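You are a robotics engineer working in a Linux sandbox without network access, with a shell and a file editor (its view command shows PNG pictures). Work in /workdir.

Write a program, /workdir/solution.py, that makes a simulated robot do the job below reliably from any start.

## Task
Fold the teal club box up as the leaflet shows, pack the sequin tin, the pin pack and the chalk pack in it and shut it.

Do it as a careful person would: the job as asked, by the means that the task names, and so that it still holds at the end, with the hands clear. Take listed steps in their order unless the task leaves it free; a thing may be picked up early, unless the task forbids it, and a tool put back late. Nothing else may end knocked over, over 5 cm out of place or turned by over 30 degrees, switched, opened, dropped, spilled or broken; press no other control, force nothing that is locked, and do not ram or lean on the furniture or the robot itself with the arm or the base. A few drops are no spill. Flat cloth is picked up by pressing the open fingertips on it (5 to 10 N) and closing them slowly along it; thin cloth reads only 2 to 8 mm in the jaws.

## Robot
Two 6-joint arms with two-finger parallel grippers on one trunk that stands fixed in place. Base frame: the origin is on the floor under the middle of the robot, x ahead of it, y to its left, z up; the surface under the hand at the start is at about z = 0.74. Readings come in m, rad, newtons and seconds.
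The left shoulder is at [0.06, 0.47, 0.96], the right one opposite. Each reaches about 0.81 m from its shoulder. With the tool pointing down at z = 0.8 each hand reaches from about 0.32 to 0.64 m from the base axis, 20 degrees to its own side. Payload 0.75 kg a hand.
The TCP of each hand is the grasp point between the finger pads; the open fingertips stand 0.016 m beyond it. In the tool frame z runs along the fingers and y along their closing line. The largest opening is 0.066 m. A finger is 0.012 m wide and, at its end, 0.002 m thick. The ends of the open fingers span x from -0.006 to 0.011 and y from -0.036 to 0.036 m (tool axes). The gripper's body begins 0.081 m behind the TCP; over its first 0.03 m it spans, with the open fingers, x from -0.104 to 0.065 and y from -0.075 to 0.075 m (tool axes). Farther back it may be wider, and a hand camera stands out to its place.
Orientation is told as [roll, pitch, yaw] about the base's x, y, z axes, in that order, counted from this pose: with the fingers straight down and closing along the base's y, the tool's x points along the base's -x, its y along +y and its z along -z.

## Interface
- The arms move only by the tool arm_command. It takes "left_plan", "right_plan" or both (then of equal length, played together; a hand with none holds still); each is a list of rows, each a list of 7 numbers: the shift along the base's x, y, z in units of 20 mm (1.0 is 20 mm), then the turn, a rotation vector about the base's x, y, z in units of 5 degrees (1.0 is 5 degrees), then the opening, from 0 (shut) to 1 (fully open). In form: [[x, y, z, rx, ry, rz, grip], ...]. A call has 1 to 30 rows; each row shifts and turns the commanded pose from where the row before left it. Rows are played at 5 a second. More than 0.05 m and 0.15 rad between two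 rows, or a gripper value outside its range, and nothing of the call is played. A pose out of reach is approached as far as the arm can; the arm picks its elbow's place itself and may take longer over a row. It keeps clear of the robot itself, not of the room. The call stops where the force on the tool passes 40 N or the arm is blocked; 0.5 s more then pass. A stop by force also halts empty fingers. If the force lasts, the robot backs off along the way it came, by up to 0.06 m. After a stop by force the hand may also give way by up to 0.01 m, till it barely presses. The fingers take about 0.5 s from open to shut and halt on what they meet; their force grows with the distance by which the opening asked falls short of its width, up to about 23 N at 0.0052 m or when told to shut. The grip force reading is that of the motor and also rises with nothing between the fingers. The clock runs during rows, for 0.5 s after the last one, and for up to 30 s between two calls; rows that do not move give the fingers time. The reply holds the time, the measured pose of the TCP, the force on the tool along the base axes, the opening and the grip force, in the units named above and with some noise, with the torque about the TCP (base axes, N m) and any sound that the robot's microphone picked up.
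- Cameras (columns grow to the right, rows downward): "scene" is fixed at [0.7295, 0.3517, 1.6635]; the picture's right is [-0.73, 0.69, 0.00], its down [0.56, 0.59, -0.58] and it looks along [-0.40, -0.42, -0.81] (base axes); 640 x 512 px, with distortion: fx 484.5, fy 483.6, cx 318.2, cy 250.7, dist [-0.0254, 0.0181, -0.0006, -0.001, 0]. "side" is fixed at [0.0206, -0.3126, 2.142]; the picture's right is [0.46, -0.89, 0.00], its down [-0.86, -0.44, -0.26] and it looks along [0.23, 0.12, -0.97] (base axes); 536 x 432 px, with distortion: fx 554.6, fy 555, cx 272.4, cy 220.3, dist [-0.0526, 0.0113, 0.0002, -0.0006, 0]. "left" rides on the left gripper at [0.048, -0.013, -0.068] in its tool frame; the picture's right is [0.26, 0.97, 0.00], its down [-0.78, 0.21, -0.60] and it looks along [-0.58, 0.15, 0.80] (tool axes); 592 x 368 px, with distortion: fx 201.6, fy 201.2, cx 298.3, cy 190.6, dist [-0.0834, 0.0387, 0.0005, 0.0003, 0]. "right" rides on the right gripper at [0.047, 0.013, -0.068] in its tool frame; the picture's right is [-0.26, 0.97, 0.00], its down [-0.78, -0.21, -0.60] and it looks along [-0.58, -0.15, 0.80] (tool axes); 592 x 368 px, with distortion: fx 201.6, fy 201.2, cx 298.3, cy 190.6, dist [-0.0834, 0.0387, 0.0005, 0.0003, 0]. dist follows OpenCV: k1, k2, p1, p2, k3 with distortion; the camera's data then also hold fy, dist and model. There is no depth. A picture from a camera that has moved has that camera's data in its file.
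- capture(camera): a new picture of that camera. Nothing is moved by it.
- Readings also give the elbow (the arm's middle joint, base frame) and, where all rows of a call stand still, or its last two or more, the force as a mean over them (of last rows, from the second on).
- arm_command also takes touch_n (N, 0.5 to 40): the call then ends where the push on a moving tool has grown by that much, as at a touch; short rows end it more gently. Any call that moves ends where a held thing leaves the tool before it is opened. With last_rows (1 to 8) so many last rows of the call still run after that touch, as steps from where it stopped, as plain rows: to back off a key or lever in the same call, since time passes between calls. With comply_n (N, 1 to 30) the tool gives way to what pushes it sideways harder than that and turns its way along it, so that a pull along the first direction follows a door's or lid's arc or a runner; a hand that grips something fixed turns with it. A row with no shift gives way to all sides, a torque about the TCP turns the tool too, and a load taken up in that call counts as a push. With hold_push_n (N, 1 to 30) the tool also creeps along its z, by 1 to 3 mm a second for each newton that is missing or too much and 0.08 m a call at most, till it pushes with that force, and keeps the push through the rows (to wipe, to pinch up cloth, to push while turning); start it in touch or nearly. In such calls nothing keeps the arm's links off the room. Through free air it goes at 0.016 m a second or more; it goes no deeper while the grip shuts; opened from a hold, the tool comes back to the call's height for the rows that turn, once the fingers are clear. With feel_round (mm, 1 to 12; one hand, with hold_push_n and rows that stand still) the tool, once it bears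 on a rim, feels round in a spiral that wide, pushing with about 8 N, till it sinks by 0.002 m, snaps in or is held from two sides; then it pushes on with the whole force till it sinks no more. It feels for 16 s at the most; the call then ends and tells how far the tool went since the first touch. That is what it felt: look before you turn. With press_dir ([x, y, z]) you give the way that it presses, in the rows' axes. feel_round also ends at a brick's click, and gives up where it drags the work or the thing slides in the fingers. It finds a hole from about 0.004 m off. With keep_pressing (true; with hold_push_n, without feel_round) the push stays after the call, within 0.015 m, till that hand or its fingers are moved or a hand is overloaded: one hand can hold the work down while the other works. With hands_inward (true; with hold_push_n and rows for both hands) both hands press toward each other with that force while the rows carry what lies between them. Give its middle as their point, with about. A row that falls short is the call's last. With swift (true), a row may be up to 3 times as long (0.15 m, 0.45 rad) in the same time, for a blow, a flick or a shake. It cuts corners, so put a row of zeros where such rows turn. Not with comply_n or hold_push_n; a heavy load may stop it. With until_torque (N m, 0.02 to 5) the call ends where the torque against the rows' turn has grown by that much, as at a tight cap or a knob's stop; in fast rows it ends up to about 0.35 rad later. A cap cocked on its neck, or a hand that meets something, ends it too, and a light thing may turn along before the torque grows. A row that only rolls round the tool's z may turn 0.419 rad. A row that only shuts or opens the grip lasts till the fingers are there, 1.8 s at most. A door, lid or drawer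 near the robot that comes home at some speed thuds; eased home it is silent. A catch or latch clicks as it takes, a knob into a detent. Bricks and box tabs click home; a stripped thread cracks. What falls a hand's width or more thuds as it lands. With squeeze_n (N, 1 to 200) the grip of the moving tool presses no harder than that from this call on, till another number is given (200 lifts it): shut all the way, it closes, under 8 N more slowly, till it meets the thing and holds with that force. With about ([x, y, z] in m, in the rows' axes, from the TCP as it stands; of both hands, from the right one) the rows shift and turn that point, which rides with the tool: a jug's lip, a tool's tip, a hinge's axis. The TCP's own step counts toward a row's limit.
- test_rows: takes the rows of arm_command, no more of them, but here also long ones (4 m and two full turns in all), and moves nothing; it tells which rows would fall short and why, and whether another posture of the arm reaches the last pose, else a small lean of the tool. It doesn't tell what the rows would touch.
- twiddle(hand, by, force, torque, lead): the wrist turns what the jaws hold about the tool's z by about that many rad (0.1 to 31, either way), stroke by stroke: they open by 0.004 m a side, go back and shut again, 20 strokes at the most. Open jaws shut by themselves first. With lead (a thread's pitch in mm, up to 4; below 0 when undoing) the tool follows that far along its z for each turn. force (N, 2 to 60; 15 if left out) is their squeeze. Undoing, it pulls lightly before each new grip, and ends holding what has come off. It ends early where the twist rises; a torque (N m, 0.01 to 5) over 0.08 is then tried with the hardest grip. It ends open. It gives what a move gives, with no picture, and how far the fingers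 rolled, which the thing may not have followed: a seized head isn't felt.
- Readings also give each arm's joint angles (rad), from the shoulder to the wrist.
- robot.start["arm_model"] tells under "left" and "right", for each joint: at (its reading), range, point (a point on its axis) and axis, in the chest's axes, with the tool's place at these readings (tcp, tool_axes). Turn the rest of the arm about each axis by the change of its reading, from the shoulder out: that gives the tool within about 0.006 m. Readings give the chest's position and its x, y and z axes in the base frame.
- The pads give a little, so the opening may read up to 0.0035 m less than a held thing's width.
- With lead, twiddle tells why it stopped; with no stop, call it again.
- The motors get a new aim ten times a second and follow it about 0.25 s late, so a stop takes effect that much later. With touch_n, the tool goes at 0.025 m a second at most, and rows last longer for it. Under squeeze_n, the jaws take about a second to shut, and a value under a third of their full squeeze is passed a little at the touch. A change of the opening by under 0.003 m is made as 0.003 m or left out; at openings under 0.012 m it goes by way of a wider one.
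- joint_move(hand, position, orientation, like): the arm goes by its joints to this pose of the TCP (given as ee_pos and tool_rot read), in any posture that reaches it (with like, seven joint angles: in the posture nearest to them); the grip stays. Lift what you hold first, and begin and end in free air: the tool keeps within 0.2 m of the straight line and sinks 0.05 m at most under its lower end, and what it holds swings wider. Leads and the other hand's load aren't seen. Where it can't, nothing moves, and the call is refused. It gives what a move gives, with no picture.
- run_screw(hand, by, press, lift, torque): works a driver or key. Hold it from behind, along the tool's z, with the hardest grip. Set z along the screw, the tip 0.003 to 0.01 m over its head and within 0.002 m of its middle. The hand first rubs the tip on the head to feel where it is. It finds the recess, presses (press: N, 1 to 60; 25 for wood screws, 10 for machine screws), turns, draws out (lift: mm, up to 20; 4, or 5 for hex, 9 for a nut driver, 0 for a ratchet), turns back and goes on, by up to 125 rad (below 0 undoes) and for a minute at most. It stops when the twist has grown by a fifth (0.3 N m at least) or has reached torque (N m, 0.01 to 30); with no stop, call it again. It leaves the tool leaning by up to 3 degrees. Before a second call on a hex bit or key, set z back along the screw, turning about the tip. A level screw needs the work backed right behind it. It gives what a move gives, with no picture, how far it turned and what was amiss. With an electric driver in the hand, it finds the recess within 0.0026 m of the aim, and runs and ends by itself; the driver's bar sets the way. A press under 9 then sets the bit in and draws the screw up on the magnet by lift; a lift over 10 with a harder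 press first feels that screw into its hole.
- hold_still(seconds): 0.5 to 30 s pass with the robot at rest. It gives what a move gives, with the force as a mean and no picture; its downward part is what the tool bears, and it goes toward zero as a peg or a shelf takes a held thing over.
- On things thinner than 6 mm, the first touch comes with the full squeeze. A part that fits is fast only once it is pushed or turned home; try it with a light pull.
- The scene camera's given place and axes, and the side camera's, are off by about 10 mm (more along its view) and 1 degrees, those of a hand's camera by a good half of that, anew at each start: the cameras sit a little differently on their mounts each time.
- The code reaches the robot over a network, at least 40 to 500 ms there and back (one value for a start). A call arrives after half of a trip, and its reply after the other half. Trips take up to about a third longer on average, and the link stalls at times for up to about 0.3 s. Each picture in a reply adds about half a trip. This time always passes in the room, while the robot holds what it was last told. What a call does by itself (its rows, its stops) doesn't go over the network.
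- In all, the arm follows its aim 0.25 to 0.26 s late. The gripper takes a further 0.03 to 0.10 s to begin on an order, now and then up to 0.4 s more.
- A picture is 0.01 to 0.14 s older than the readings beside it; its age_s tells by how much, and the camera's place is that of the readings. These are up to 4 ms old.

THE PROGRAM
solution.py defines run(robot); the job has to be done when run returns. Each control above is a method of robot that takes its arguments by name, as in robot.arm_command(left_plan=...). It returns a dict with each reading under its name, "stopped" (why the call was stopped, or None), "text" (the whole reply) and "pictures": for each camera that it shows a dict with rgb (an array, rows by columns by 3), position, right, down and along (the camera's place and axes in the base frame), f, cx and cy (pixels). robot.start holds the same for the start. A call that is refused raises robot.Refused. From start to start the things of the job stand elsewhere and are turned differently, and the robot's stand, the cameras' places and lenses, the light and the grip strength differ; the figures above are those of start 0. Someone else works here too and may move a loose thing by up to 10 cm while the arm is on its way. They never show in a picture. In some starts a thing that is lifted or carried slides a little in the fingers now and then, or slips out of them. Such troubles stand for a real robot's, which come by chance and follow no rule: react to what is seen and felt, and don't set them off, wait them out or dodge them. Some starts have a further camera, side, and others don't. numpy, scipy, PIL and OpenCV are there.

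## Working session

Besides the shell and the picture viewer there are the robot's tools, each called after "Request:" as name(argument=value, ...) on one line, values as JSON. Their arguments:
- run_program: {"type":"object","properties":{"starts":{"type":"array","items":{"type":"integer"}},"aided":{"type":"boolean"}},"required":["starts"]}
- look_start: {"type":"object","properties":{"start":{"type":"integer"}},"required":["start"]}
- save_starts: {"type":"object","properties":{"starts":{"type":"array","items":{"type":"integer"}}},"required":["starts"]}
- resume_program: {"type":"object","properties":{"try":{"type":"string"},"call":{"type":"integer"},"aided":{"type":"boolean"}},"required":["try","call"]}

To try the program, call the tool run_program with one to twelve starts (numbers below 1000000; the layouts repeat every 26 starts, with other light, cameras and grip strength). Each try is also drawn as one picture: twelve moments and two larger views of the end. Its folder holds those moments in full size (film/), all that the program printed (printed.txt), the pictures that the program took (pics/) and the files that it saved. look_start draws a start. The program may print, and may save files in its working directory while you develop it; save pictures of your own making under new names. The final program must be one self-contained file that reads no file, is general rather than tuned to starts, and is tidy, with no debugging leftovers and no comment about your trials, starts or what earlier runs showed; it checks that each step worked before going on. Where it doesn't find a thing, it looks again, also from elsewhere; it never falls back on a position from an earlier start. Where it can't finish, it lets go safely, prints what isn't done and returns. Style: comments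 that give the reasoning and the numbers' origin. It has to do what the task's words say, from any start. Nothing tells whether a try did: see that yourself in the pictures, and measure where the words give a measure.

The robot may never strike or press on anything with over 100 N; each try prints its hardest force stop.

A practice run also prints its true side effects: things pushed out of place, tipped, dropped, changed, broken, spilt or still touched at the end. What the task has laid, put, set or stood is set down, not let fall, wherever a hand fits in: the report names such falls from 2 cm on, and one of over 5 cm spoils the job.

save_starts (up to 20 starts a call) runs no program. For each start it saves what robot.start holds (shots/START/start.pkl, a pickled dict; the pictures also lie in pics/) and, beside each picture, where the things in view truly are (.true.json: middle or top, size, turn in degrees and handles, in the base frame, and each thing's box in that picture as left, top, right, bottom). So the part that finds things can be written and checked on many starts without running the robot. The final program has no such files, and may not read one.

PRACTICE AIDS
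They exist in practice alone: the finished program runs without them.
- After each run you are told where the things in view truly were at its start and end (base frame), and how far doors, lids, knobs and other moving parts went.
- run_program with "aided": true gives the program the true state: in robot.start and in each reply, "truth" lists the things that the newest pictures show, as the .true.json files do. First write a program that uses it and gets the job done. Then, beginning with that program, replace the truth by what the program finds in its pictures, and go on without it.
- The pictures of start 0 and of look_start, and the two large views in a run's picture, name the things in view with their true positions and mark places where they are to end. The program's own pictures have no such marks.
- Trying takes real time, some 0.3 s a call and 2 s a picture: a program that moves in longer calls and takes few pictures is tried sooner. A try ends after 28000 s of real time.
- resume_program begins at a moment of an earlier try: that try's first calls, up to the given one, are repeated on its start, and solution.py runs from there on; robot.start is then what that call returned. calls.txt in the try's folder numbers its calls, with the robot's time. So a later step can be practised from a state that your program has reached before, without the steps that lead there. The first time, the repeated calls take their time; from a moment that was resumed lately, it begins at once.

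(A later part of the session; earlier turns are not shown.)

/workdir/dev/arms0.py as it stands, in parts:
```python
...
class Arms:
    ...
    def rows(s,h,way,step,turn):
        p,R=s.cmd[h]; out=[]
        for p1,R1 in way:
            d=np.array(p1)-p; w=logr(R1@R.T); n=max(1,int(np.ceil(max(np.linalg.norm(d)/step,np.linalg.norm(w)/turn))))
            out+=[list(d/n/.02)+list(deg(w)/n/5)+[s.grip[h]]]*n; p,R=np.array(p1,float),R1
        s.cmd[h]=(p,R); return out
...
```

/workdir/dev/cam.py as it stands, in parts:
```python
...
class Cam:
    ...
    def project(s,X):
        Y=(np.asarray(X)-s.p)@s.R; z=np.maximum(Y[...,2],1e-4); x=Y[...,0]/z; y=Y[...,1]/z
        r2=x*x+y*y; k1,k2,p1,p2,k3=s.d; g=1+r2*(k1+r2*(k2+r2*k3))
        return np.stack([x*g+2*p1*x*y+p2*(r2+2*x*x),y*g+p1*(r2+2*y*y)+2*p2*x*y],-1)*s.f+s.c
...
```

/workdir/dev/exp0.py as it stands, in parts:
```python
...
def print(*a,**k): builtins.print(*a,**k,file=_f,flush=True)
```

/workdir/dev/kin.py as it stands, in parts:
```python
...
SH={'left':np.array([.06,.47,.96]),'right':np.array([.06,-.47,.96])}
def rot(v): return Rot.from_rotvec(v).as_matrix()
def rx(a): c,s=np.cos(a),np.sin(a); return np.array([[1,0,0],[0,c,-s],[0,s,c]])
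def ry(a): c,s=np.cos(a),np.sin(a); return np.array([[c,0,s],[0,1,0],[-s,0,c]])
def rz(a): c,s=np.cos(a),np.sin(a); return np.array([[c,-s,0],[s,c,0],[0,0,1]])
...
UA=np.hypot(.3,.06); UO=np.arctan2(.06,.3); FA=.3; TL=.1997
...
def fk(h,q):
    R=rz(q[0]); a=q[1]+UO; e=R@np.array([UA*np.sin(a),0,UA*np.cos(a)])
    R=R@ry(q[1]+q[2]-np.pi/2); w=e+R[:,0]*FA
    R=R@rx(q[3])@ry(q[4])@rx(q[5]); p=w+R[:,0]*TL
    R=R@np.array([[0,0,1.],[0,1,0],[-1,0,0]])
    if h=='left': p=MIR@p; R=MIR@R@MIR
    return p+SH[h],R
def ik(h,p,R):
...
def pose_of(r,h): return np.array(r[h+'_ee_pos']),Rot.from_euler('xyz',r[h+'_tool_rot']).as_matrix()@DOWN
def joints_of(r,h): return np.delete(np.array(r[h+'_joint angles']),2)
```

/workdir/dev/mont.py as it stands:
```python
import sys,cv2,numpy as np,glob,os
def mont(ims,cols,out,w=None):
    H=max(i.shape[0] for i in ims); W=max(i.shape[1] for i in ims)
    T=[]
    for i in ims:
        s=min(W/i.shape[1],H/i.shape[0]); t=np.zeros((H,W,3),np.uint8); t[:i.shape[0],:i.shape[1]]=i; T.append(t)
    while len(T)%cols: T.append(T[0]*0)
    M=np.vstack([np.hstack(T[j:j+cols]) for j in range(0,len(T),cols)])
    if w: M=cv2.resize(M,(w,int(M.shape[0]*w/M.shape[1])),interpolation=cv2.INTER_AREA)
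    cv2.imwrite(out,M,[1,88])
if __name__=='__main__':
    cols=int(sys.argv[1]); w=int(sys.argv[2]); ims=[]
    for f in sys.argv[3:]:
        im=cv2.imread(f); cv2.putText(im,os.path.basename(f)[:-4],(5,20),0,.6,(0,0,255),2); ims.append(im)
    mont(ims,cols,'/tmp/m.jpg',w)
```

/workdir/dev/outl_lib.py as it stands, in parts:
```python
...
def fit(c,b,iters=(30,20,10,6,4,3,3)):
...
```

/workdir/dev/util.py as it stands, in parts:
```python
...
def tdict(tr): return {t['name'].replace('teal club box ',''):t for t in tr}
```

```bash
cd /workdir/dev; for f in kin.py cam.py box0.py outl_lib.py arms0.py exp0.py util.py; do echo "#### $f"; cat $f; done
```

```text
#### kin.py
import numpy as np
from scipy.spatial.transform import Rotation as Rot
DOWN=np.diag([-1.,1,-1])
SH={'left':np.array([.06,.47,.96]),'right':np.array([.06,-.47,.96])}
def rot(v): return Rot.from_rotvec(v).as_matrix()
def rx(a): c,s=np.cos(a),np.sin(a); return np.array([[1,0,0],[0,c,-s],[0,s,c]])
def ry(a): c,s=np.cos(a),np.sin(a); return np.array([[c,0,s],[0,1,0],[-s,0,c]])
def rz(a): c,s=np.cos(a),np.sin(a); return np.array([[c,-s,0],[s,c,0],[0,0,1]])
def logr(R): return Rot.from_matrix(R).as_rotvec()
rad=np.radians; deg=np.degrees
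def tool(az,tilt,roll=0):
    "fingers point toward azimuth az, tilted from straight down by tilt; roll 0: jaws close horizontally, camera behind/below"
    return rz(rad(az))@ry(-rad(tilt))@rz(rad(roll))@DOWN
UA=np.hypot(.3,.06); UO=np.arctan2(.06,.3); FA=.3; TL=.1997
LO=np.array([-3.054,-1.815,.035,-3.054,-1.833,-3.054]); HI=np.array([3.054,1.2217,3.107,3.054,2.199,3.054])
MIR=np.diag([1.,-1,1])
def fk(h,q):
    R=rz(q[0]); a=q[1]+UO; e=R@np.array([UA*np.sin(a),0,UA*np.cos(a)])
    R=R@ry(q[1]+q[2]-np.pi/2); w=e+R[:,0]*FA
    R=R@rx(q[3])@ry(q[4])@rx(q[5]); p=w+R[:,0]*TL
    R=R@np.array([[0,0,1.],[0,1,0],[-1,0,0]])
    if h=='left': p=MIR@p; R=MIR@R@MIR
    return p+SH[h],R
def ik(h,p,R):
    p=p-SH[h]
    if h=='left': p=MIR@p; R=MIR@R@MIR
    w=p-R[:,2]*TL; d=np.linalg.norm(w)
    if d>UA+FA-1e-6: return None
    q0=np.arctan2(w[1],w[0]); a=np.arctan2(np.hypot(w[0],w[1]),w[2])-np.arccos((UA**2+d*d-FA**2)/(2*UA*d))
    bend=np.pi-np.arccos((UA**2+FA**2-d*d)/(2*UA*FA))
    q1=a-UO; q2=bend+UO
    M=(rz(q0)@ry(q1+q2-np.pi/2)).T@R@np.array([[0,0,-1.],[0,1,0],[1,0,0]])
    q4=np.arccos(np.clip(M[0,0],-1,1)); q3=np.arctan2(M[1,0],-M[2,0]); q5=np.arctan2(M[0,1],M[0,2])
    return np.array([q0,q1,q2,q3,q4,q5])
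def pose_of(r,h): return np.array(r[h+'_ee_pos']),Rot.from_euler('xyz',r[h+'_tool_rot']).as_matrix()@DOWN
def joints_of(r,h): return np.delete(np.array(r[h+'_joint angles']),2)
#### cam.py
import cv2
class Cam:
    def __init__(s,pic):
        s.rgb=np.asarray(pic['rgb']); s.p=np.array(pic['position'],float)
        u,_,vt=np.linalg.svd(np.array([pic['right'],pic['down'],pic['along']],float).T); s.R=u@vt
        s.f=np.array([pic['f'],pic.get('fy',pic['f'])]); s.c=np.array([pic['cx'],pic['cy']]); s.d=np.array(pic.get('dist',np.zeros(5)),float)
    def project(s,X):
        Y=(np.asarray(X)-s.p)@s.R; z=np.maximum(Y[...,2],1e-4); x=Y[...,0]/z; y=Y[...,1]/z
        r2=x*x+y*y; k1,k2,p1,p2,k3=s.d; g=1+r2*(k1+r2*(k2+r2*k3))
        return np.stack([x*g+2*p1*x*y+p2*(r2+2*x*x),y*g+p1*(r2+2*y*y)+2*p2*x*y],-1)*s.f+s.c
    def rays(s,uv):
        uv=np.asarray(uv,float).reshape(-1,1,2)
        n=cv2.undistortPointsIter(uv,np.array([[s.f[0],0,s.c[0]],[0,s.f[1],s.c[1]],[0,0,1]]),s.d,None,None,(3,30,1e-6)).reshape(-1,2)
        return np.c_[n,np.ones(len(n))]@s.R.T
    def on_plane(s,uv,z):
        d=s.rays(uv); return s.p+d*((z-s.p[2])/d[:,2])[:,None]
#### box0.py
TH=.003
def _mirror(poly): return [(-x,y) for x,y in poly[::-1]]
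def _sym(half): return half+_mirror(half)
_side=[(86.5,-78.3),(134.5,-78.3),(134.5,78.3),(86.5,78.3)]
_fear=[(88.5,-78.3),(88.5,-137),(122.5,-137),(133,-118),(133,-78.3)]
_bear=[(88.5,78.3),(133,78.3),(133,113),(122.5,132),(88.5,132)]
_wing=[(82,132.5),(91,140),(101,150),(112,162),(121,177),(121,261),(82,276.5)]
PANELS={'base':(None,None,None,_sym([(86.5,-81.6),(86.5,81.6)])),
 'sideR':('base',(86.5,0),(0,-1),_side),'sideL':('base',(-86.5,0),(0,1),_mirror(_side)),
 'fearR':('sideR',(0,-78.3),(-1,0),_fear),'fearL':('sideL',(0,-78.3),(-1,0),_mirror(_fear)),
 'bearR':('sideR',(0,78.3),(1,0),_bear),'bearL':('sideL',(0,78.3),(1,0),_mirror(_bear)),
 'front':('base',(0,-81.6),(-1,0),_sym([(85,-129.6),(85,-81.6)])),
 'top':('front',(0,-129.6),(-1,0),_sym([(83,-136.4),(83,-129.6)])),
 'inner':('top',(0,-136.4),(-1,0),_sym([(30,-182.5),(32,-185),(63,-185),(65,-182.5),(81.5,-182.5),(81.5,-136.4)])),
 'back':('base',(0,81.6),(1,0),_sym([(85,81.6),(85,129.6)])),
 'lid':('back',(0,129.6),(1,0),_sym([(82,129.6),(82,282.5)])),
 'wingR':('lid',(82,0),(0,-1),_wing),'wingL':('lid',(-82,0),(0,1),_mirror(_wing)),
 'flap':('lid',(0,282.5),(1,0),_sym([(77,282.5),(65,322)]))}
TRUE={'sideR':'right side','sideL':'left side','fearR':'right front ear','fearL':'left front ear','bearR':'right back ear','bearL':'left back ear','front':'front wall','top':'wall top','inner':'inner wall','back':'back wall','lid':'lid','wingR':'right lid wing','wingL':'left lid wing','flap':'lid flap'}
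#### outl_lib.py
from scipy.ndimage import map_coordinates
from scipy.optimize import least_squares
polys={n:np.array(v[3],float)/1000 for n,v in PANELS.items()}
def inside(P,poly): return np.array([cv2.pointPolygonTest(np.float32(poly*1000),(float(p[0]*1000),float(p[1]*1000)),True) for p in P])
S=[];N=[];ID=[]
for n,poly in polys.items():
    for k in range(len(poly)):
        a,b=poly[k],poly[(k+1)%len(poly)]; L=np.linalg.norm(b-a); m=int(L/.004)
        if m<1: continue
        t=(np.arange(m)+.5)/m; P=a+t[:,None]*(b-a); nn=np.array([b[1]-a[1],a[0]-b[0]])/L
        ok=np.ones(m,bool)
        for q in polys.values():
            for dd in(.002,.007): ok&=inside(P+nn*dd,q)<0
        S+=list(P[ok]); N+=[nn]*ok.sum(); ID+=[(n,k)]*ok.sum()
S=np.array(S);N=np.array(N)
def teal(rgb):
    f=cv2.GaussianBlur(rgb.astype(np.float32),(0,0),.6); return f
def fit(c,b,iters=(30,20,10,6,4,3,3)):
    f=teal(c.rgb); r,g,bl=f[...,0],f[...,1],f[...,2]
    T=(g-r)/(g+r+20); V=g-r
    Rb=rz(rad(b['yaw'])); o=np.array([*b['centre'][:2],.7415])
    X=np.c_[S,0*S[:,0]]@Rb.T+o; Nw=np.c_[N,0*S[:,0]]@Rb.T
    p0,R0=c.p.copy(),c.R.copy(); x=np.zeros(6)
    def setc(x): c.p=p0+x[:3]; c.R=rot(x[3:])@R0
    for rng in iters:
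        setc(x); face=np.sum((c.p-X)*Nw,1)>0; Xs=X+np.c_[0*S,np.where(face,-.0015,.0015)]
        uv=c.project(Xs); t=c.project(Xs+np.cross([0,0,1],Nw)*.001)-uv; n=np.c_[t[:,1],-t[:,0]]; n/=np.linalg.norm(n,axis=1)[:,None]+1e-9
        sc=np.sum(n*(c.project(Xs+Nw*.001)-uv),1); n*=np.sign(sc)[:,None]
        d=np.arange(-rng-2,rng+2.01,.5); Q=uv[:,None]+n[:,None]*d[None,:,None]
        sm=lambda I: map_coordinates(I,[Q[...,1],Q[...,0]],order=1,cval=np.nan)
        t_=sm(T); r_=sm(r)
        sco=np.where((t_[:,:-8]>.15)&(t_[:,8:]<-.01)&(r_[:,8:]>50),t_[:,2:-6]-t_[:,6:-2],0); sco=np.nan_to_num(sco)*np.exp(-.5*(d[4:-4]/rng)**2)
        k=sco.argmax(1); ok=(sco.max(1)>.05)&((Xs-c.p)@c.R[:,2]>.02)
        idx=k[:,None]+np.arange(9); rr=np.take_along_axis(r_,idx,1); gr=np.maximum(np.diff(rr,axis=1),0)**2
        off=d[k]+np.sum(gr*(np.arange(8)*.5+.25),1)/(gr.sum(1)+1e-9); ok&=np.isfinite(off)
        tgt=uv+n*off[:,None]
        def res(x): setc(x); return np.r_[np.sum((c.project(Xs[ok])-tgt[ok])*n[ok],1),x[:3]/.03,x[3:]/.1]
        so=least_squares(res,x,loss='cauchy',f_scale=max(.7,rng/5),x_scale=[.01]*3+[.03]*3); x=so.x
    e=res(x)[:-6]; return x,ok,-e/np.abs(sc[ok]),np.abs(sc[ok]),e
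#### arms0.py
import pickle
class Arms:
    def __init__(s,robot):
        s.robot=robot; s.r=robot.start; s.log=[]
        if 'left_ee_pos' not in s.r: s.r=robot.hold_still(seconds=.5)
        s.cmd={h:pose_of(s.r,h) for h in SH}; s.grip={h:min(1,s.r[h+'_opening']/.0659) for h in SH}
    def pose(s,h): return pose_of(s.r,h)
    def rows(s,h,way,step,turn):
        p,R=s.cmd[h]; out=[]
        for p1,R1 in way:
            d=np.array(p1)-p; w=logr(R1@R.T); n=max(1,int(np.ceil(max(np.linalg.norm(d)/step,np.linalg.norm(w)/turn))))
            out+=[list(d/n/.02)+list(deg(w)/n/5)+[s.grip[h]]]*n; p,R=np.array(p1,float),R1
        s.cmd[h]=(p,R); return out
    def go(s,left=None,right=None,step=.03,turn=.12,grip={},rest=0,**kw):
        s.grip.update(grip); plans={}
        for h,way in(('left',left),('right',right)):
            if way is None and h in grip: way=s.cmd[h]
            if way is not None: plans[h]=s.rows(h,[way] if isinstance(way,tuple) else way,step,turn)
        n=max(map(len,plans.values()))+rest
        for h in plans: plans[h]=[[float(x) for x in row] for row in plans[h]+[[0]*6+[s.grip[h]]]*(n-len(plans[h]))]
        for k in range(0,n,30):
            s.r=s.robot.arm_command(**{h+'_plan':v[k:k+30] for h,v in plans.items()},**kw)
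            if s.r['stopped']:
                print('STOP',s.r['stopped'])
                for h in plans: s.cmd[h]=s.pose(h)
                break
        if s.r.get('sound'): print('sound',s.r['sound'])
        s.log.append(('go',dict(s.cmd),{k:v for k,v in s.r.items() if k!='pictures'}))
        return s.r
    def cap(s,c):
        r=s.robot.capture(camera=c); p=r['pictures'][c]
        s.log.append(('cap',c,p,r.get('truth'),{k:v for k,v in s.r.items() if k!='pictures'}))
        s.truth={t['name'].replace('teal club box ',''):t for t in r.get('truth',[])}
        return p
    def save(s): pickle.dump(s.log,open('log.pkl','wb'))
#### exp0.py
V=np.array
np.set_printoptions(precision=1,suppress=True,linewidth=200)
def td(r): return {t['name'].replace('teal club box ',''):t for t in r.get('truth',[])}
class X(Arms):
    def __init__(s,robot):
        super().__init__(robot); s.corr={h:(np.zeros(3),np.eye(3)) for h in SH}; s.T={}
    def upd(s):
        s.T.update(td(s.r)); return s.T
    def calib(s,h):
        c=Cam(s.cap(h)); s.T.update(s.truth); p0=c.p.copy(); x,ok,mm,sc,e=fit(c,s.T['teal club box'])
        Rc=rot(x[3:]); s.corr[h]=(p0+x[:3]-Rc@p0,Rc); p=s.pose(h)[0]
        print('calib',h,ok.sum(),round(np.median(abs(e)),2),(s.corr[h][0]+Rc@p-p)*1000,deg(x[3:]))
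    def W(s,h,P,R,tip=(0,0,.016)):
        t,Rc=s.corr[h]; return Rc.T@(V(P)-R@V(tip)-t),Rc.T@R
    def tip(s,h,tip=(0,0,.016)):
        t,Rc=s.corr[h]; p,R=s.pose(h); return t+Rc@(p+R@V(tip))
    def by(s,h,d,**kw): return s.go(**{h:(s.cmd[h][0]+V(d),s.cmd[h][1])},**kw)
    def say(s,tag,h,names=(),tip=(0,0,.016)):
        T=td(s.r); s.T.update(T); b=s.T['teal club box']
        print(tag,s.r['time_s'],'tip',s.tip(h,tip)*1000,'lag',(s.pose(h)[0]-s.cmd[h][0])*1000,'F',s.r[h+'_force'],{n:T[TRUE[n]]['now'] for n in names if TRUE[n] in T},b['centre'],b['yaw'],b['tilt'],[l[:120] for l in s.r['text'].split('\n') if not l.startswith(('left_','right_','chest','time','left joints','right joints'))] or '')
import builtins
_f=open('out.txt','w')
def print(*a,**k): builtins.print(*a,**k,file=_f,flush=True)
#### util.py
import pickle,json,glob,sys,os
from kin import *
exec(open(os.path.dirname(os.path.abspath(__file__))+'/cam.py').read())
from mont import mont
np.set_printoptions(precision=2,suppress=True,linewidth=200)
def shot(i):
    s=pickle.load(open(f'/workdir/shots/{i}/start.pkl','rb')); T={}
    for f in glob.glob(f'/workdir/shots/{i}/pics/*.true.json'):
        for t in json.load(open(f))['things']: T[t['name'].replace('teal club box ','')]=t
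    return s,T
def tdict(tr): return {t['name'].replace('teal club box ',''):t for t in tr}
```

View /workdir/start0/pics/000_scene.png

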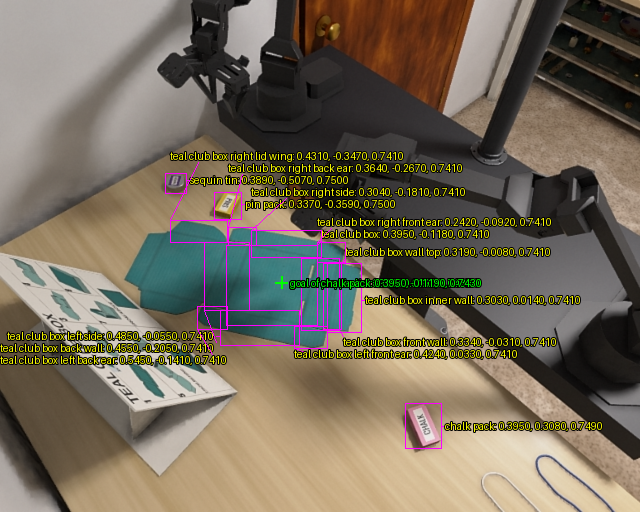

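View /workdir/start0/pics/000_side.png

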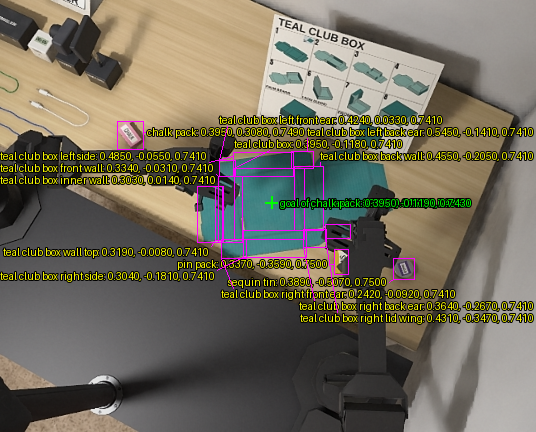

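```bash
cd /workdir; cat dev/e4.py; ls runs/011_start11 runs/011_start11/pics | head -70; cat shots/24/pics/*scene*.true.json | head -c 5000
```

```text
def run(robot):
    A=X(robot); A.cap('scene'); b=A.truth['teal club box']; rng=np.random.default_rng(int(b['centre'][0]*1000))
    def goj(h,p,R):
        q0=ik(h,*A.cmd[h]); q1=ik(h,p,R)
        A.go(**{h:[fk(h,q0+(q1-q0)*t) for t in np.linspace(0,1,max(2,int(np.abs(q1-q0).max()/.1)+2))[1:]]},rest=2,step=.045,turn=.14)
    goj('left',V([.33,.3,1.0]),tool(-20,0)); goj('right',V([.33,-.33,1.0]),tool(20,0)); A.cap('scene'); A.cap('side'); A.cap('left'); A.cap('right')
    for h,sg in(('right',-1),('left',1)):
        n=0
        while n<14:
            p=V([rng.uniform(.32,.52),rng.uniform(-.25,.12),rng.uniform(.81,.92)]); R=tool(-sg*rng.uniform(0,120),rng.uniform(0,35),rng.uniform(-120,120))
            q=ik(h,p,R)
            if q is None or (q<LO+.15).any() or (q>HI-.1).any() or q[4]<.3 or abs(q[3])>1.4: continue
            goj(h,p,R); A.cap(h); n+=1
        goj(h,V([.33,.33*sg,1.0]),tool(-20*sg,0))
    A.save()
runs/011_start11:
calls.txt
film
film.png
log.pkl
out.txt
pics
printed.txt
solution.py

runs/011_start11/pics:
000_left.json
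000_left.png
000_right.json
000_right.png
000_scene.json
000_scene.png
000_side.json
000_side.png
001_scene.json
001_scene.png
005_scene.json
005_scene.png
006_side.json
006_side.png
007_left.json
007_left.png
008_right.json
008_right.png
010_right.json
010_right.png
013_right.json
013_right.png
015_right.json
015_right.png
019_right.json
019_right.png
022_right.json
022_right.png
026_right.json
026_right.png
030_right.json
030_right.png
032_right.json
032_right.png
036_right.json
036_right.png
039_right.json
039_right.png
043_right.json
043_right.png
046_right.json
046_right.png
049_right.json
049_right.png
051_right.json
051_right.png
055_left.json
055_left.png
058_left.json
058_left.png
062_left.json
062_left.png
064_left.json
064_left.png
067_left.json
067_left.png
071_left.json
071_left.png
073_left.json
{"time_s": 0.0, "things": [{"name": "teal club box", "centre": [0.4, 0.003, 0.741], "size": [0.173, 0.163, 0.003], "yaw": 179.0, "tilt": 0, "foot_top_z": [0.74, 0.743], "box": [264, 251, 375, 347]}, {"name": "sequin tin", "centre": [0.29, -0.387, 0.75], "size": [0.05, 0.05, 0.02], "yaw": 41.0, "tilt": 0, "foot_top_z": [0.74, 0.76], "box": [257, 157, 276, 176]}, {"name": "teal club box inside", "top": [0.4, 0.001, 0.743], "size": [0.146, 0.126], "yaw": 179.0}, {"name": "pin pack", "centre": [0.387, -0.433, 0.75], "size": [0.062, 0.042, 0.02], "yaw": 92.0, "tilt": 0, "foot_top_z": [0.74, 0.76], "box": [211, 158, 238, 184]}, {"name": "chalk pack", "centre": [0.501, 0.252, 0.749], "size": [0.07, 0.036, 0.019], "yaw": 50.0, "tilt": 0, "foot_top_z": [0.74, 0.759], "box": [343, 399, 365, 443]}, {"name": "teal club box front wall", "centre": [0.403, 0.109, 0.741], "moves": "turns", "axis": [1.0, -0.02, 0.0], "pivot": [0.402, 0.084, 0.741], "now": -0.0, "shut_open": [90.0, 0.0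], "box": [307, 303, 390, 366]}, {"name": "teal club box right side", "centre": [0.289, 0.005, 0.741], "moves": "turns", "axis": [0.02, 1.0, 0.0], "pivot": [0.314, 0.005, 0.741], "now": 0.0, "shut_open": [90.0, 0.0], "box": [332, 242, 391, 302]}, {"name": "teal club box right front ear", "centre": [0.292, 0.113, 0.741], "handles": [[0.297, 0.135, 0.741]], "moves": "turns", "axis": [1.0, -0.02, 0.0], "pivot": [0.291, 0.084, 0.741], "now": -0.0, "shut_open": [90.0, 0.0], "box": [375, 291, 406, 322]}, {"name": "teal club box lid flap", "centre": [0.393, -0.299, 0.741], "handles": [[0.392, -0.312, 0.741]], "moves": "turns", "axis": [-1.0, 0.02, 0.0], "pivot": [0.393, -0.28, 0.741], "now": 0.0, "shut_open": [90.0, 0.0], "box": [222, 190, 280, 225]}, {"name": "teal club box wall top", "centre": [0.403, 0.136, 0.741], "moves": "turns", "axis": [1.0, -0.02, 0.0], "pivot": [0.403, 0.132, 0.741], "now": -0.0, "shut_open": [90.0, 0.0], "box": [321, 321, 390, 367]}, {"name": "teal club box left lid wing", "centre": [0.495, -0.209, 0.741], "handles": [[0.509, -0.22, 0.741]], "moves": "turns", "axis": [-0.02, -1.0, 0.0], "pivot": [0.477, -0.206, 0.741], "now": 0.0, "shut_open": [90.0, 0.0], "box": [212, 228, 253, 271]}, {"name": "teal club box inner wall", "centre": [0.404, 0.163, 0.741], "handles": [[0.404, 0.178, 0.741]], "moves": "turns", "axis": [1.0, -0.02, 0.0], "pivot": [0.403, 0.139, 0.741], "now": 0.0, "shut_open": [90.0, 0.0], "box": [322, 323, 404, 386]}, {"name": "teal club box lid", "centre": [0.395, -0.203, 0.741], "moves": "turns", "axis": [-1.0, 0.02, 0.0], "pivot": [0.397, -0.127, 0.741], "now": 0.0, "shut_open": [90.0, 0.0], "box": [222, 197, 317, 271]}, {"name": "teal club box back wall", "centre": [0.398, -0.103, 0.741], "moves": "turns", "axis": [-1.0, 0.02, 0.0],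 "pivot": [0.398, -0.079, 0.741], "now": -0.0, "shut_open": [90.0, 0.0], "box": [253, 237, 330, 287]}, {"name": "teal club box right back ear", "centre": [0.287, -0.1, 0.741], "handles": [[0.291, -0.12, 0.741]], "moves": "turns", "axis": [-1.0, 0.02, 0.0], "pivot": [0.287, -0.073, 0.741], "now": 0.0, "shut_open": [90.0, 0.0], "box": [318, 229, 347, 251]}, {"name": "teal club box left side", "centre": [0.511, 0.0, 0.741], "moves": "turns", "axis": [-0.02, -1.0, 0.0], "pivot": [0.487, 0.001, 0.741], "now": 0.0, "shut_open": [90.0, 0.0], "box": [245, 288, 305, 358]}]}
```

```bash
cd /workdir/dev; cat > cal1.py <<'EOF'
from util import *
exec(open('box0.py').read()); exec(open('outl_lib.py').read())
out={}
for s in (11,12,23):
    L=pickle.load(open(f'../runs/011_start{s}/log.pkl','rb')); b=None; rows=[]; cmd=None
    for e in L:
        if e[0]=='go': cmd=e[1]
        if e[0]=='cap':
            T=tdict(e[3] or [])
            if b is None: b=T['teal club box']
            if e[1] in('left','right'):
                c=Cam(e[2]); p0,R0=c.p.copy(),c.R.copy()
                try: x,ok,mm,sc,er=fit(c,b,iters=(40,30,20,10,6,4,3,3))
                except Exception as ex: print('fail',ex); continue
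                h=e[1]; q=joints_of(e[4],h); p,R=pose_of(e[4],h)
                Rc=rot(x[3:]); d=p0+x[:3]+Rc@(p-p0)-p
                print(s,h,ok.sum(),round(np.median(abs(er)),2),'q',deg(q).round(),'dTCP',(d*1000).round(1),'drot',deg(x[3:]).round(1),'lag',((p-cmd[h][0])*1000).round(1))
                rows.append(dict(h=h,q=q,p=p,R=R,p0=p0,R0=R0,pc=c.p.copy(),Rc=c.R.copy(),n=ok.sum(),med=np.median(abs(er)),cmd=cmd[h],F=e[4][h+'_force'],pic=e[2]))
    out[s]=(b,rows)
pickle.dump(out,open('/tmp/cal1.pkl','wb'))
EOF
python3 cal1.py
```

```text
11 left 164 0.17 q [ 32.  -6. 107.   1.  79.  12.] dTCP [ 1.9 -4.3  2.2] drot [-0.4 -1.7 -4. ] lag [-1.4 -1.1  6.4]
11 right 116 0.2 q [ 27.  -9. 111.   0.  78.   8.] dTCP [-7.6 14.1  5.7] drot [ 3.1 -2.6 -4.7] lag [ 1.3 -0.9  1. ]
11 right 141 0.22 q [17. 23. 98. 40. 54.  2.] dTCP [14.5 -1.8  7.1] drot [ 1.9  2.2 -6.7] lag [-6.3 -2.1 -2. ]
11 right 270 0.2 q [ 70.  58.  40. -15.  74. 107.] dTCP [0.5 7.3 3.5] drot [ 3.8  2.  -3.8] lag [-1.7 -2.7 -2.5]
11 right 106 0.19 q [ 32.   7. 131.  42.  19.  53.] dTCP [ 1.6 -7.6  8.7] drot [ 2.3 -2.1 -6.1] lag [-2.1  0.6 -2.1]
11 right 224 0.12 q [ 41.  13. 110.  -1.  50. -61.] dTCP [-5.1  8.3  2.7] drot [ 4.6 -0.4 -5.1] lag [-2.  -5.2  1. ]
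11 right 200 0.21 q [  34.   29.  100.   23.   44. -155.] dTCP [-0.5 -1.3  4. ] drot [ 3.2  0.1 -6. ] lag [-5.2 -2.3 -0.2]
11 right 88 0.08 q [53. 41. 76. -3. 59. 87.] dTCP [-0.3 12.4  6.6] drot [ 3.5  0.3 -4.8] lag [-2.1 -6.4 -2.4]
11 right 112 0.16 q [  55.   55.   50.    4.   66. -114.] dTCP [-3.2  2.8  5. ] drot [ 4.4  2.  -4.1] lag [ 0.3 -6.4 -5.9]
11 right 66 0.19 q [  59.   59.   37.   16.   76. -123.] dTCP [ 3.9  4.7 11.1] drot [ 1.9  4.  -2.8] lag [ 0.5 -4.  -6.9]
11 right 134 0.23 q [ 67.  61.  31. -14.  81.  73.] dTCP [-0.   7.2  5. ] drot [ 4.2  2.  -3.3] lag [ 1.2 -4.6 -6.5]
11 right 128 0.23 q [47. 35. 75. -5. 55. 61.] dTCP [-7.1  5.3  4.3] drot [ 4.  -2.9 -4.1] lag [ -2.7  -1.7 -14.2]
11 right 102 0.13 q [  53.   37.   77.    2.   67. -115.] dTCP [-3.7  0.4  5.8] drot [ 4.2  1.4 -4.8] lag [ 1.6 -2.9 -0.2]
11 right 157 0.14 q [ 31.  20. 105.  34.  57.  11.] dTCP [8.9 4.6 6.3] drot [ 1.5 -0.1 -6.5] lag [-3.1  0.6 -5.9]
11 right 218 0.15 q [ 24.  21.  99.  23.  62. -89.] dTCP [-2.3  4.5  4.7] drot [ 3.2 -0.8 -6.2] lag [-5.6 -0.2 -1.3]
11 right 145 0.17 q [ 55.  40.  70.   2.  63. -13.] dTCP [-3.3 10.2  5.2] drot [ 4.3  0.5 -4.8] lag [-3.  -5.7 -4.2]
11 left 136 0.12 q [56. 44. 57. 13. 69. 16.] dTCP [-3.7 -3.3  0.1] drot [-1.8 -2.6 -3.3] lag [-3.   6.3  2.1]
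11 left 234 0.2 q [ 53.  19.  97.   0.  58. -84.] dTCP [-2.1 -1.  -1.2] drot [-0.7 -1.4 -4.2] lag [-3.2  0.2 -0.6]
11 left 128 0.15 q [ 51.  56.  33. -17.  71. 136.] dTCP [-2.3 -7.4  2.9] drot [ 1.4 -2.6 -3.5] lag [-5.1 -0.1 -1.5]
11 left 139 0.2 q [ 43.  50.  41.  -3.  87. 131.] dTCP [ 2.7 -4.6 -2.6] drot [ 0.4 -1.6 -3.4] lag [ -1.7   0.9 -11.3]
11 left 138 0.16 q [ 68.  49.  60. -19.  47.  95.] dTCP [ -8.6 -10.2   1.5] drot [ 0.1 -3.6 -3.6] lag [-1.3  3.7 -2.2]
11 left 121 0.12 q [ 53.  62.  40.  33.  65. -75.] dTCP [-4.1 -1.  -2.4] drot [-1.4 -2.6 -2.7] lag [-4.1  2.5 -1.8]
11 left 80 0.14 q [ 38.  41.  80.  14.  43. -20.] dTCP [-4.5 -2.6 -1.1] drot [-1.5 -3.3 -4.5] lag [-5.4  1.9 -8.2]
11 left 213 0.29 q [ 56.  37.  65.   1.  77. -64.] dTCP [-4.6 -3.4 -0.8] drot [-1.  -1.4 -3.9] lag [ -1.5   5.  -11.2]
11 left 202 0.19 q [  50.   16.  102.    6.   51. -123.] dTCP [ 1.3 -1.8  1. ] drot [ 0.1 -1.5 -4.1] lag [-1.9  1.3 -0.5]
11 left 191 0.21 q [53. 46. 51.  7. 80. 45.] dTCP [-3.2 -5.9 -0.5] drot [-1.4 -2.7 -3.5] lag [0.3 5.2 2.9]
11 left 103 0.13 q [48. 35. 84. -2. 59. 31.] dTCP [-4.6 -5.9 -1.5] drot [-1.1 -2.8 -4.5] lag [-3.1  4.1 -4.1]
11 left 202 0.22 q [ 35.  53.  53.  21.  73. -85.] dTCP [-4.5 -0.3 -1.7] drot [-0.9 -2.5 -3.1] lag [-4.4  1.4  1.9]
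11 left 127 0.22 q [ 42.  42.  60.  12.  55. -65.] dTCP [-11.   -2.    6.4] drot [ 0.6 -4.1 -3. ] lag [ -0.1  -0.5 -12.6]
11 left 113 0.13 q [ 51.  50.  56.  -1.  61. -18.] dTCP [-16.5  -5.1  -5.9] drot [-1.6 -7.6 -3.5] lag [1.  5.5 2.4]
12 left 52 0.27 q [ 31.  -6. 108.   1.  79.  12.] dTCP [ -66.1   -7.3 -170.9] drot [-16.  -26.2   8.7] lag [-0.1  1.6  5.4]
12 right 160 0.13 q [ 27.  -8. 111.   0.  77.   7.] dTCP [-1.6  1.5  3.3] drot [ 1.7  1.4 -1.8] lag [ 1.9 -0.8 -1.8]
12 right 160 0.17 q [ 53.  31.  93. -14.  39. -67.] dTCP [-1.  -2.8  2.1] drot [ 0.7  2.1 -2.6] lag [-1.1 -6.9 -3. ]
12 right 136 0.15 q [ 44.  25.  98.  -5.  46. -29.] dTCP [-2.1  0.8  4.3] drot [ 0.7  1.8 -2.8] lag [-2.9 -1.9 -9.5]
12 right 116 0.16 q [ 50.  45.  65.   0.  71. -32.] dTCP [-3.4 -7.  13.2] drot [ 0.   1.8 -2.7] lag [-0.5 -5.9 -3.8]
12 right 151 0.12 q [ 37.  25. 101.  39.  43. -48.] dTCP [ 5.6 -0.4  5.5] drot [ 1.8  2.3 -1.9] lag [-2.7 -0.9 -9.9]
12 right 115 0.13 q [ 31.   7. 122.  19.  35.  69.] dTCP [-0.2 -4.   2.2] drot [ 1.3  1.4 -2.5] lag [-2.   0.7 -4.2]
12 right 128 0.28 q [ 60.  50.  39.   7.  87. -80.] dTCP [-4.  -6.6  6.1] drot [ 1.5  2.1 -1.2] lag [ 2.2 -4.5 -5.9]
12 right 118 0.12 q [ 50.  21. 103.   0.  36.  13.] dTCP [-1.4  0.8  3.2] drot [ 0.6  1.4 -3. ] lag [ -1.1  -2.2 -10.6]
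12 right 70 0.28 q [64. 46. 54. -8. 62. 60.] dTCP [ 0.8 -7.9  4.2] drot [ 1.1  2.1 -1.3] lag [ 1.  -8.  -5.9]
12 right 150 0.19 q [  41.   64.   32.   20.   80. -121.] dTCP [-0.7 -2.2  6.5] drot [ 1.6  2.6 -0.8] lag [-2.4 -2.2 -6.7]
12 right 73 0.14 q [ 33.  10. 120.   7.  22. -28.] dTCP [-5.1 -1.4  8.8] drot [ 0.9  1.5 -2.9] lag [-1.   1.4 -4.4]
12 right 100 0.14 q [ 41.  29.  95.   3.  25. 105.] dTCP [-0.9 -5.2  6.9] drot [ 1.8  2.2 -2.1] lag [-0.9 -7.  -3.9]
12 right 79 0.23 q [29. 31. 85.  2. 59. -4.] dTCP [0.1 5.3 9.5] drot [-0.7  2.9 -3.2] lag [-2.4 -0.6 -1.3]
12 right 101 0.19 q [ 41.  13. 116.  -2.  49. 104.] dTCP [ 0.  -1.7  3.8] drot [ 0.3  2.2 -2.8] lag [ 2.2 -2.4 -3.2]
12 right 66 0.2 q [ 65.  36.  82. -31.  37.  10.] dTCP [-13.2 -16.1   7.3] drot [ 2.5 -2.  -3.1] lag [ 2.7 -6.9 -4.9]
12 left 165 0.21 q [54. 34. 86.  3. 55.  4.] dTCP [-0.1 -1.7 -1.3] drot [ 4.1 -0.7 -4.2] lag [-2.7  6.8  2.2]
12 left 45 0.32 q [43. 34. 82. -0. 54. 65.] dTCP [ 6.  -2.2 -2.2] drot [ 5.6  1.3 -3.8] lag [-7.9  4.5 -5.8]
12 left 135 0.21 q [ 48.  34.  85.  -1.  45. -12.] dTCP [-4.9 -0.3  8.5] drot [ 6.  -0.4 -3.7] lag [-0.7  4.9  7.3]
12 left 140 0.29 q [60. 48. 61. 12. 56. 25.] dTCP [ 1.6 -2.5 -3.8] drot [ 3.8 -1.6 -4.4] lag [-2.9  3.8  0.6]
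12 left 257 0.14 q [  38.   40.   68.   34.   65. -125.] dTCP [-9.1  5.7 -7.4] drot [ 1.9 -1.1 -4.7] lag [ -3.3   1.4 -10.8]
12 left 187 0.17 q [ 58.  25.  90.   3.  36. -40.] dTCP [-1.4 -0.5 -6.4] drot [ 3.9 -1.8 -4. ] lag [-0.8  5.  -7.6]
12 left 64 0.34 q [ 57.  49.  60. -14.  62.  36.] dTCP [-13.4 -12.2 -17.1] drot [ 14.1 -18.8  -2.4] lag [-7.5  3.9  2.2]
12 left 94 0.16 q [46. 33. 87. -6. 28. 20.] dTCP [-3.1  1.8 -0.2] drot [ 5.1 -0.8 -3.4] lag [-6.   2.  -8.7]
12 left 25 1.68 q [ 56.  50.  52. -18.  50. -17.] dTCP [0. 0. 0.] drot [0. 0. 0.] lag [-3.5  6.4 -1.2]
12 left 152 0.13 q [ 67.  46.  62. -18.  60. -14.] dTCP [ 1.6  0.2 -2.2] drot [ 4.4 -2.1 -2.8] lag [ -1.1   4.2 -12.1]
12 left 246 0.21 q [ 55.  30.  92.  -3.  50. -79.] dTCP [-2.8  6.5 -4.4] drot [ 3.1 -0.9 -4.2] lag [-4.6  4.7 -3.2]
12 left 107 0.12 q [ 49.  39.  76.   7.  39. -30.] dTCP [-3.4 -2.9 -1.9] drot [ 4.8 -0.5 -3.9] lag [-6.2  3.7  0.5]
12 left 122 0.16 q [  50.   36.   82.   19.   55. -137.] dTCP [-5.  11.7 -7.4] drot [ 1.9 -0.3 -4.7] lag [-1.   6.6 -8.2]
12 left 206 0.2 q [ 46.  43.  61.  20.  71. -40.] dTCP [-3.4 -0.2 -3.4] drot [ 3.2 -1.  -4.5] lag [-5.3  3.1  1.1]
23 left 127 0.21 q [ 32.  -6. 108.   1.  79.  11.] dTCP [12.  11.7 -3. ] drot [1.9 1.  2.9] lag [ 0.2 -0.6  3.9]
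23 right 251 0.14 q [ 27.  -9. 111.   0.  78.   7.] dTCP [-9.   3.7  4.3] drot [ 3.2  1.  -1.3] lag [ 1.5 -0.9  1. ]
23 right 183 0.12 q [ 55.  19.  96. -16.  50. 136.] dTCP [-3.2 -3.8  3. ] drot [ 1.6  1.1 -1.6] lag [-1.5 -5.7 -2.7]
23 right 105 0.12 q [ 44.  60.  41.  34.  67. -26.] dTCP [-4.6 -3.9 11. ] drot [ 2.4  0.7 -2.5] lag [-5.2 -2.9 -7.7]
23 right 169 0.09 q [ 33.  34.  87.  22.  61. -94.] dTCP [-0.1 -6.3  6.4] drot [ 2.5  1.8 -2.1] lag [-3.8 -0.5 -9. ]
23 right 180 0.17 q [ 26.  31.  86.  12.  63. -40.] dTCP [-3.7 -0.4  6.7] drot [ 2.7  1.2 -1.8] lag [ -7.5  -1.7 -12. ]
23 right 184 0.14 q [ 47.  37.  65.   3.  75. -97.] dTCP [-2.4 -4.3  4.6] drot [ 1.7  2.4 -1. ] lag [-1.5 -3.9 -4.2]
23 right 66 0.12 q [ 43.  22. 108.  14.  50. 162.] dTCP [5.  7.4 3.8] drot [-0.7  2.4 -0.8] lag [-1.7 -2.1 -4.2]
23 right 260 0.16 q [56. 39. 62.  4. 64. 83.] dTCP [-2.5 -0.4  5.7] drot [ 2.1  1.4 -1.2] lag [ 0.1 -5.6 -5.7]
23 right 137 0.08 q [  41.   27.   86.   15.   61. -154.] dTCP [ 1.3 -3.8  5.2] drot [ 1.7  1.6 -1.7] lag [-1.9 -0.1 -8.1]
23 right 171 0.19 q [  38.   32.   91.   12.   50. -138.] dTCP [ 1.  -4.6  4.7] drot [ 1.6  1.5 -2. ] lag [-2.8 -0.3  2.6]
23 right 76 0.09 q [ 31.  32.  94.  21.  33. -41.] dTCP [-1.5 -8.1  5.1] drot [ 2.4  1.4 -2.3] lag [-4.1 -0.3 -5.3]
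23 right 153 0.25 q [  43.   55.   52.    8.   58. -114.] dTCP [ 0.5 -6.5  4.1] drot [ 2.1  2.  -0.9] lag [-3.5 -6.2 -6.3]
23 right 74 0.16 q [50. 41. 64.  6. 47. 56.] dTCP [-10.2   4.5   8.4] drot [ 0.4 -0.4 -3.2] lag [  1.   -4.7 -17.6]
23 right 200 0.35 q [ 54.  54.  39.  -1.  89. 140.] dTCP [ 1.3 -0.4  4.2] drot [ 1.6  2.  -0.6] lag [ 0.8 -4.6 -3.5]
23 right 46 0.07 q [40. 42. 76. -9. 48. -3.] dTCP [-6.  -2.8  2.6] drot [ 1.3  0.7 -2.7] lag [ -4.3  -2.2 -13.4]
23 left 100 0.3 q [ 52.  39.  63. -11.  59.  20.] dTCP [ 4.6  8.1 -1.7] drot [ 0.6 -0.7  3.3] lag [-4.2  6.2 -2.8]
23 left 151 0.11 q [ 64.  49.  56.   1.  54. -44.] dTCP [ 8.2  1.7 -0.3] drot [1.1 0.4 3.1] lag [-0.2  7.4 -2.6]
23 left 84 0.24 q [54. 57. 41. -1. 66. 37.] dTCP [-3.5 15.8  6. ] drot [-1.4  0.5  0.5] lag [-5.1  4.  -3.6]
23 left 91 0.63 q [43. 38. 70. 11. 64.  7.] dTCP [45.4  1.  -3. ] drot [ 4.4 15.2  8. ] lag [ -4.2   2.1 -10.2]
23 left 163 0.19 q [ 52.  40.  61. -13.  68. -16.] dTCP [8.4 3.5 1.1] drot [ 1.  -0.7  3.8] lag [-1.8  6.  -1.5]
23 left 122 0.08 q [53. 19. 98. -7. 50. 56.] dTCP [ 6.1 10.9 -4.6] drot [1.  0.2 3. ] lag [ 0.1  4.1 -3.7]
23 left 188 0.27 q [ 57.  39.  79.   1.  44. -48.] dTCP [ 6.7 -1.3 -0.9] drot [1.1 0.3 3. ] lag [-1.5  8.8 -0.5]
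23 left 110 0.09 q [ 42.  48.  46.  -1.  87. 112.] dTCP [-1.6  7.6 -4. ] drot [1.8 0.8 3.7] lag [-5.4  0.7 -0.1]
23 left 116 0.13 q [58. 47. 53. 10. 48. 58.] dTCP [ 3.  12.1 -7.3] drot [0.8 2.  2.1] lag [ -0.1   4.6 -18. ]
23 left 149 0.17 q [ 56.  45.  77.   5.  33. -43.] dTCP [ 5.3 -0.8 -0.9] drot [1.  0.8 2.9] lag [ -7.2   4.2 -13.4]
23 left 253 0.17 q [  38.   31.   76.   15.   68. -121.] dTCP [ 0.7 -2.3 -2.9] drot [1.4 0.4 3. ] lag [ -5.9   2.2 -10.7]
23 left 127 0.11 q [ 46.  50.  56.  -5.  59. -25.] dTCP [6.5 2.1 1.8] drot [1.6 0.2 3.9] lag [-3.2  7.3 -1.7]
23 left 231 0.24 q [ 56.  23.  99.  -6.  41. -64.] dTCP [ 8.  -0.5 -1.4] drot [0.6 0.2 2.8] lag [-0.8  4.1 -3.9]
23 left 158 0.28 q [ 49.  27.  87.   2.  42. 105.] dTCP [ 5.1  6.5 -6.3] drot [0.8 3.4 3.1] lag [-6.7  2.2 -0.4]
```

```bash
cd /workdir/dev; sed -i 's/    e=res(x)\[:-6\]; return x,ok/    fit.last=(Xs[ok],tgt[ok],n[ok])\n    e=res(x)[:-6]; return x,ok/' outl_lib.py; sed -i "s/pic=e\[2\]))/pic=e[2],obs=fit.last))/" cal1.py; python3 cal1.py >/dev/null
cat > cal2.py <<'EOF'
from util import *
from scipy.optimize import least_squares
D=pickle.load(open('/tmp/cal1.pkl','rb'))
def grav(q):
    # horizontal lever arms (m) of elbow, wrist, tool middle
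    a=q[1]+UO; e=UA*np.sin(a); fa=FA*np.sin(q[1]+q[2])
    R=ry(q[1]+q[2]-np.pi/2)@rx(q[3]); ax3=R[:,0]; ax4=R[:,1]; t=(R@ry(q[4]))[:,0]*.11
    m_u,m_f,m_t=.8,.7,.9; g=np.array([0,0,-9.81])
    t4=np.cross(t,m_t*g)
    t2=9.81*(m_f*fa*.55+m_t*(fa+t[0])); t1=t2+9.81*(m_u*e*.7+(m_f+m_t)*e)
    return np.array([0,t1,t2,t4@ax3,t4@ax4,0])
for s,(b,rows) in D.items():
  for h in SH:
    R_=[r for r in rows if r['h']==h and r['n']>60 and r['med']<.4 and np.linalg.norm(r['pc']-r['p0'])<.04]
    # nominal mount
    r=R_[0]; mp=r['R'].T@(r['p0']-r['p']); mR=r['R'].T@r['R0']
    cams=[Cam(r['pic']) for r in R_]
    qs=[]
    for r in R_:
        q=ik(h,r['p'],r['R']); qs.append(q)
    o=np.array([*b['centre'][:2],.7415])
    for mode in ('off','off+grav','off+grav+lag'):
        def pose(x,i):
            q=qs[i]+x[:6]
            if 'grav' in mode: q=q+grav(qs[i])*np.r_[0,x[15:19],0]
            if 'lag' in mode:
                qc=ik(h,*R_[i]['cmd']); q=q+np.tanh((qc-qs[i])/.005)*x[19:25]
            return fk(h,q)
        def cam(x,i):
            p,R=pose(x,i); c=cams[i]; c.p=p+R@(mp+x[6:9]); c.R=R@rot(x[9:12])@mR; return c
        def res(x):
            out=[]
            for i,r in enumerate(R_):
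                X,t,n=r['obs']; X=(X-o)@rz(x[14]).T+o+[x[12],x[13],0]
                out.append(np.sum((cam(x,i).project(X[::3])-t[::3])*n[::3],1))
            return np.concatenate(out+[x[:6]/.03,x[6:9]/.006,x[9:12]/.015,x[12:14]/.0004,[x[14]/.005],x[15:19]/.02,x[19:25]/.005])
        so=least_squares(res,np.zeros(25),loss='soft_l1',f_scale=1,x_scale=.01); x=so.x; e=res(x)[:-25]
        print(s,h,mode,len(R_),'rms px',np.sqrt(np.mean(e**2)).round(2),'med',np.median(abs(e)).round(2),'dq',deg(x[:6]).round(1),'mount',(x[6:9]*1000).round(1),deg(x[9:12]).round(1),'g',deg(x[15:19]).round(2),'bl',deg(x[19:]).round(2))
EOF
python3 cal2.py
```

```text
11 left off 15 rms px 0.71 med 0.34 dq [ 0.9  0.3 -0.2 -1.  -1.5 -2.8] mount [ 2.3 -2.4 -0.1] [ 0.4 -0.7  0.4] g [0. 0. 0. 0.] bl [0. 0. 0. 0. 0. 0.]
11 left off+grav 15 rms px 0.7 med 0.33 dq [ 0.9  0.2 -0.5 -1.1 -1.6 -2.8] mount [ 2.4 -2.3 -0.4] [ 0.4 -0.7  0.4] g [ 0.    0.1  -0.1  -0.21] bl [0. 0. 0. 0. 0. 0.]
11 left off+grav+lag 15 rms px 0.69 med 0.32 dq [ 0.8  0.  -0.3 -1.1 -1.6 -2.7] mount [ 2.5 -2.2  0. ] [ 0.3 -0.7  0.4] g [ 0.01  0.09 -0.04 -0.17] bl [ 0.01 -0.01 -0.04 -0.04 -0.09 -0.03]
11 right off 15 rms px 0.94 med 0.37 dq [-0.5 -0.3  0.2  2.9 -2.6  2.4] mount [-3.7  4.5 -0.4] [ 0.4 -0.5  0.3] g [0. 0. 0. 0.] bl [0. 0. 0. 0. 0. 0.]
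11 right off+grav 15 rms px 0.91 med 0.35 dq [-0.4 -0.6  0.   2.9 -2.7  2.4] mount [-3.6  4.2  0.4] [ 0.3 -0.6  0.3] g [ 0.01  0.13  0.43 -0.15] bl [0. 0. 0. 0. 0. 0.]
11 right off+grav+lag 15 rms px 0.92 med 0.35 dq [-0.4 -0.8  0.2  2.9 -2.7  2.5] mount [-3.4  4.1  0.4] [ 0.3 -0.6  0.3] g [ 0.02  0.13  0.36 -0.11] bl [ 0.02  0.01 -0.   -0.01 -0.04  0.06]
12 left off 11 rms px 0.73 med 0.28 dq [ 0.3  0.3 -0.6 -2.6  2.7 -2.1] mount [-3.5 -4.2  1.9] [-0.5  0.2  0.5] g [0. 0. 0. 0.] bl [0. 0. 0. 0. 0. 0.]
12 left off+grav 11 rms px 0.74 med 0.28 dq [ 0.3  0.6 -0.5 -2.7  2.7 -2. ] mount [-3.5 -4.3  1.2] [-0.5  0.2  0.5] g [-0.01 -0.07 -0.17  0.05] bl [0. 0. 0. 0. 0. 0.]
12 left off+grav+lag 11 rms px 0.73 med 0.25 dq [ 0.3  0.7 -0.6 -2.7  2.7 -2.1] mount [-3.7 -4.5  0.8] [-0.5  0.2  0.5] g [-0.01 -0.06 -0.23  0.02] bl [-0.03 -0.02 -0.02  0.03  0.04  0.06]
12 right off 15 rms px 0.94 med 0.27 dq [-0.9 -0.1 -0.1  2.3  1.   0.4] mount [ 0.2 -0.5 -1. ] [ 0.  -0.4  0.1] g [0. 0. 0. 0.] bl [0. 0. 0. 0. 0. 0.]
12 right off+grav 15 rms px 0.94 med 0.27 dq [-0.9  0.1 -0.2  2.3  1.1  0.4] mount [ 0.3 -0.5 -1.3] [ 0.  -0.4  0.1] g [-0.01 -0.04  0.11 -0.02] bl [0. 0. 0. 0. 0. 0.]
12 right off+grav+lag 15 rms px 0.93 med 0.27 dq [-1.  -0.1 -0.2  2.4  1.   0.4] mount [ 0.3 -0.3 -1.3] [ 0.1 -0.4  0.1] g [ 0.   -0.02 -0.02 -0.05] bl [-0.03 -0.03  0.   -0.04 -0.03 -0.03]
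23 left off 14 rms px 1.34 med 0.28 dq [ 0.1 -0.1  0.1 -1.3  1.1  3.8] mount [-3.3  5.7  2.6] [-0.4  0.2 -0.5] g [0. 0. 0. 0.] bl [0. 0. 0. 0. 0. 0.]
23 left off+grav 14 rms px 1.32 med 0.27 dq [ 0.2  0.1 -0.4 -1.3  1.3  3.7] mount [-3.1  5.6  4.2] [-0.4  0.2 -0.5] g [-0.02  0.04  0.39  0.54] bl [0. 0. 0. 0. 0. 0.]
23 left off+grav+lag 14 rms px 1.33 med 0.26 dq [ 0.1  0.1 -0.4 -1.3  1.3  3.7] mount [-3.3  5.3  4.3] [-0.4  0.2 -0.5] g [-0.02  0.03  0.44  0.46] bl [-0.01 -0.01  0.01  0.04  0.07 -0.03]
23 right off 14 rms px 0.77 med 0.29 dq [-1.1 -0.3  0.3  3.  -0.1 -0.5] mount [ 3.3  1.8 -2.9] [-0.5 -0.2 -0.1] g [0. 0. 0. 0.] bl [0. 0. 0. 0. 0. 0.]
23 right off+grav 14 rms px 0.73 med 0.27 dq [-1.1 -0.3  0.3  3.  -0.3 -0.5] mount [ 3.4  1.6 -4. ] [-0.5 -0.2 -0.1] g [ 0.    0.06 -0.43 -0.28] bl [0. 0. 0. 0. 0. 0.]
23 right off+grav+lag 14 rms px 0.69 med 0.27 dq [-1.1 -0.5  0.4  3.  -0.4 -0.5] mount [ 3.3  1.8 -3.8] [-0.5 -0.2 -0.1] g [ 0.01  0.07 -0.51 -0.16] bl [ 0.03  0.02  0.03  0.02  0.08 -0.04]
```

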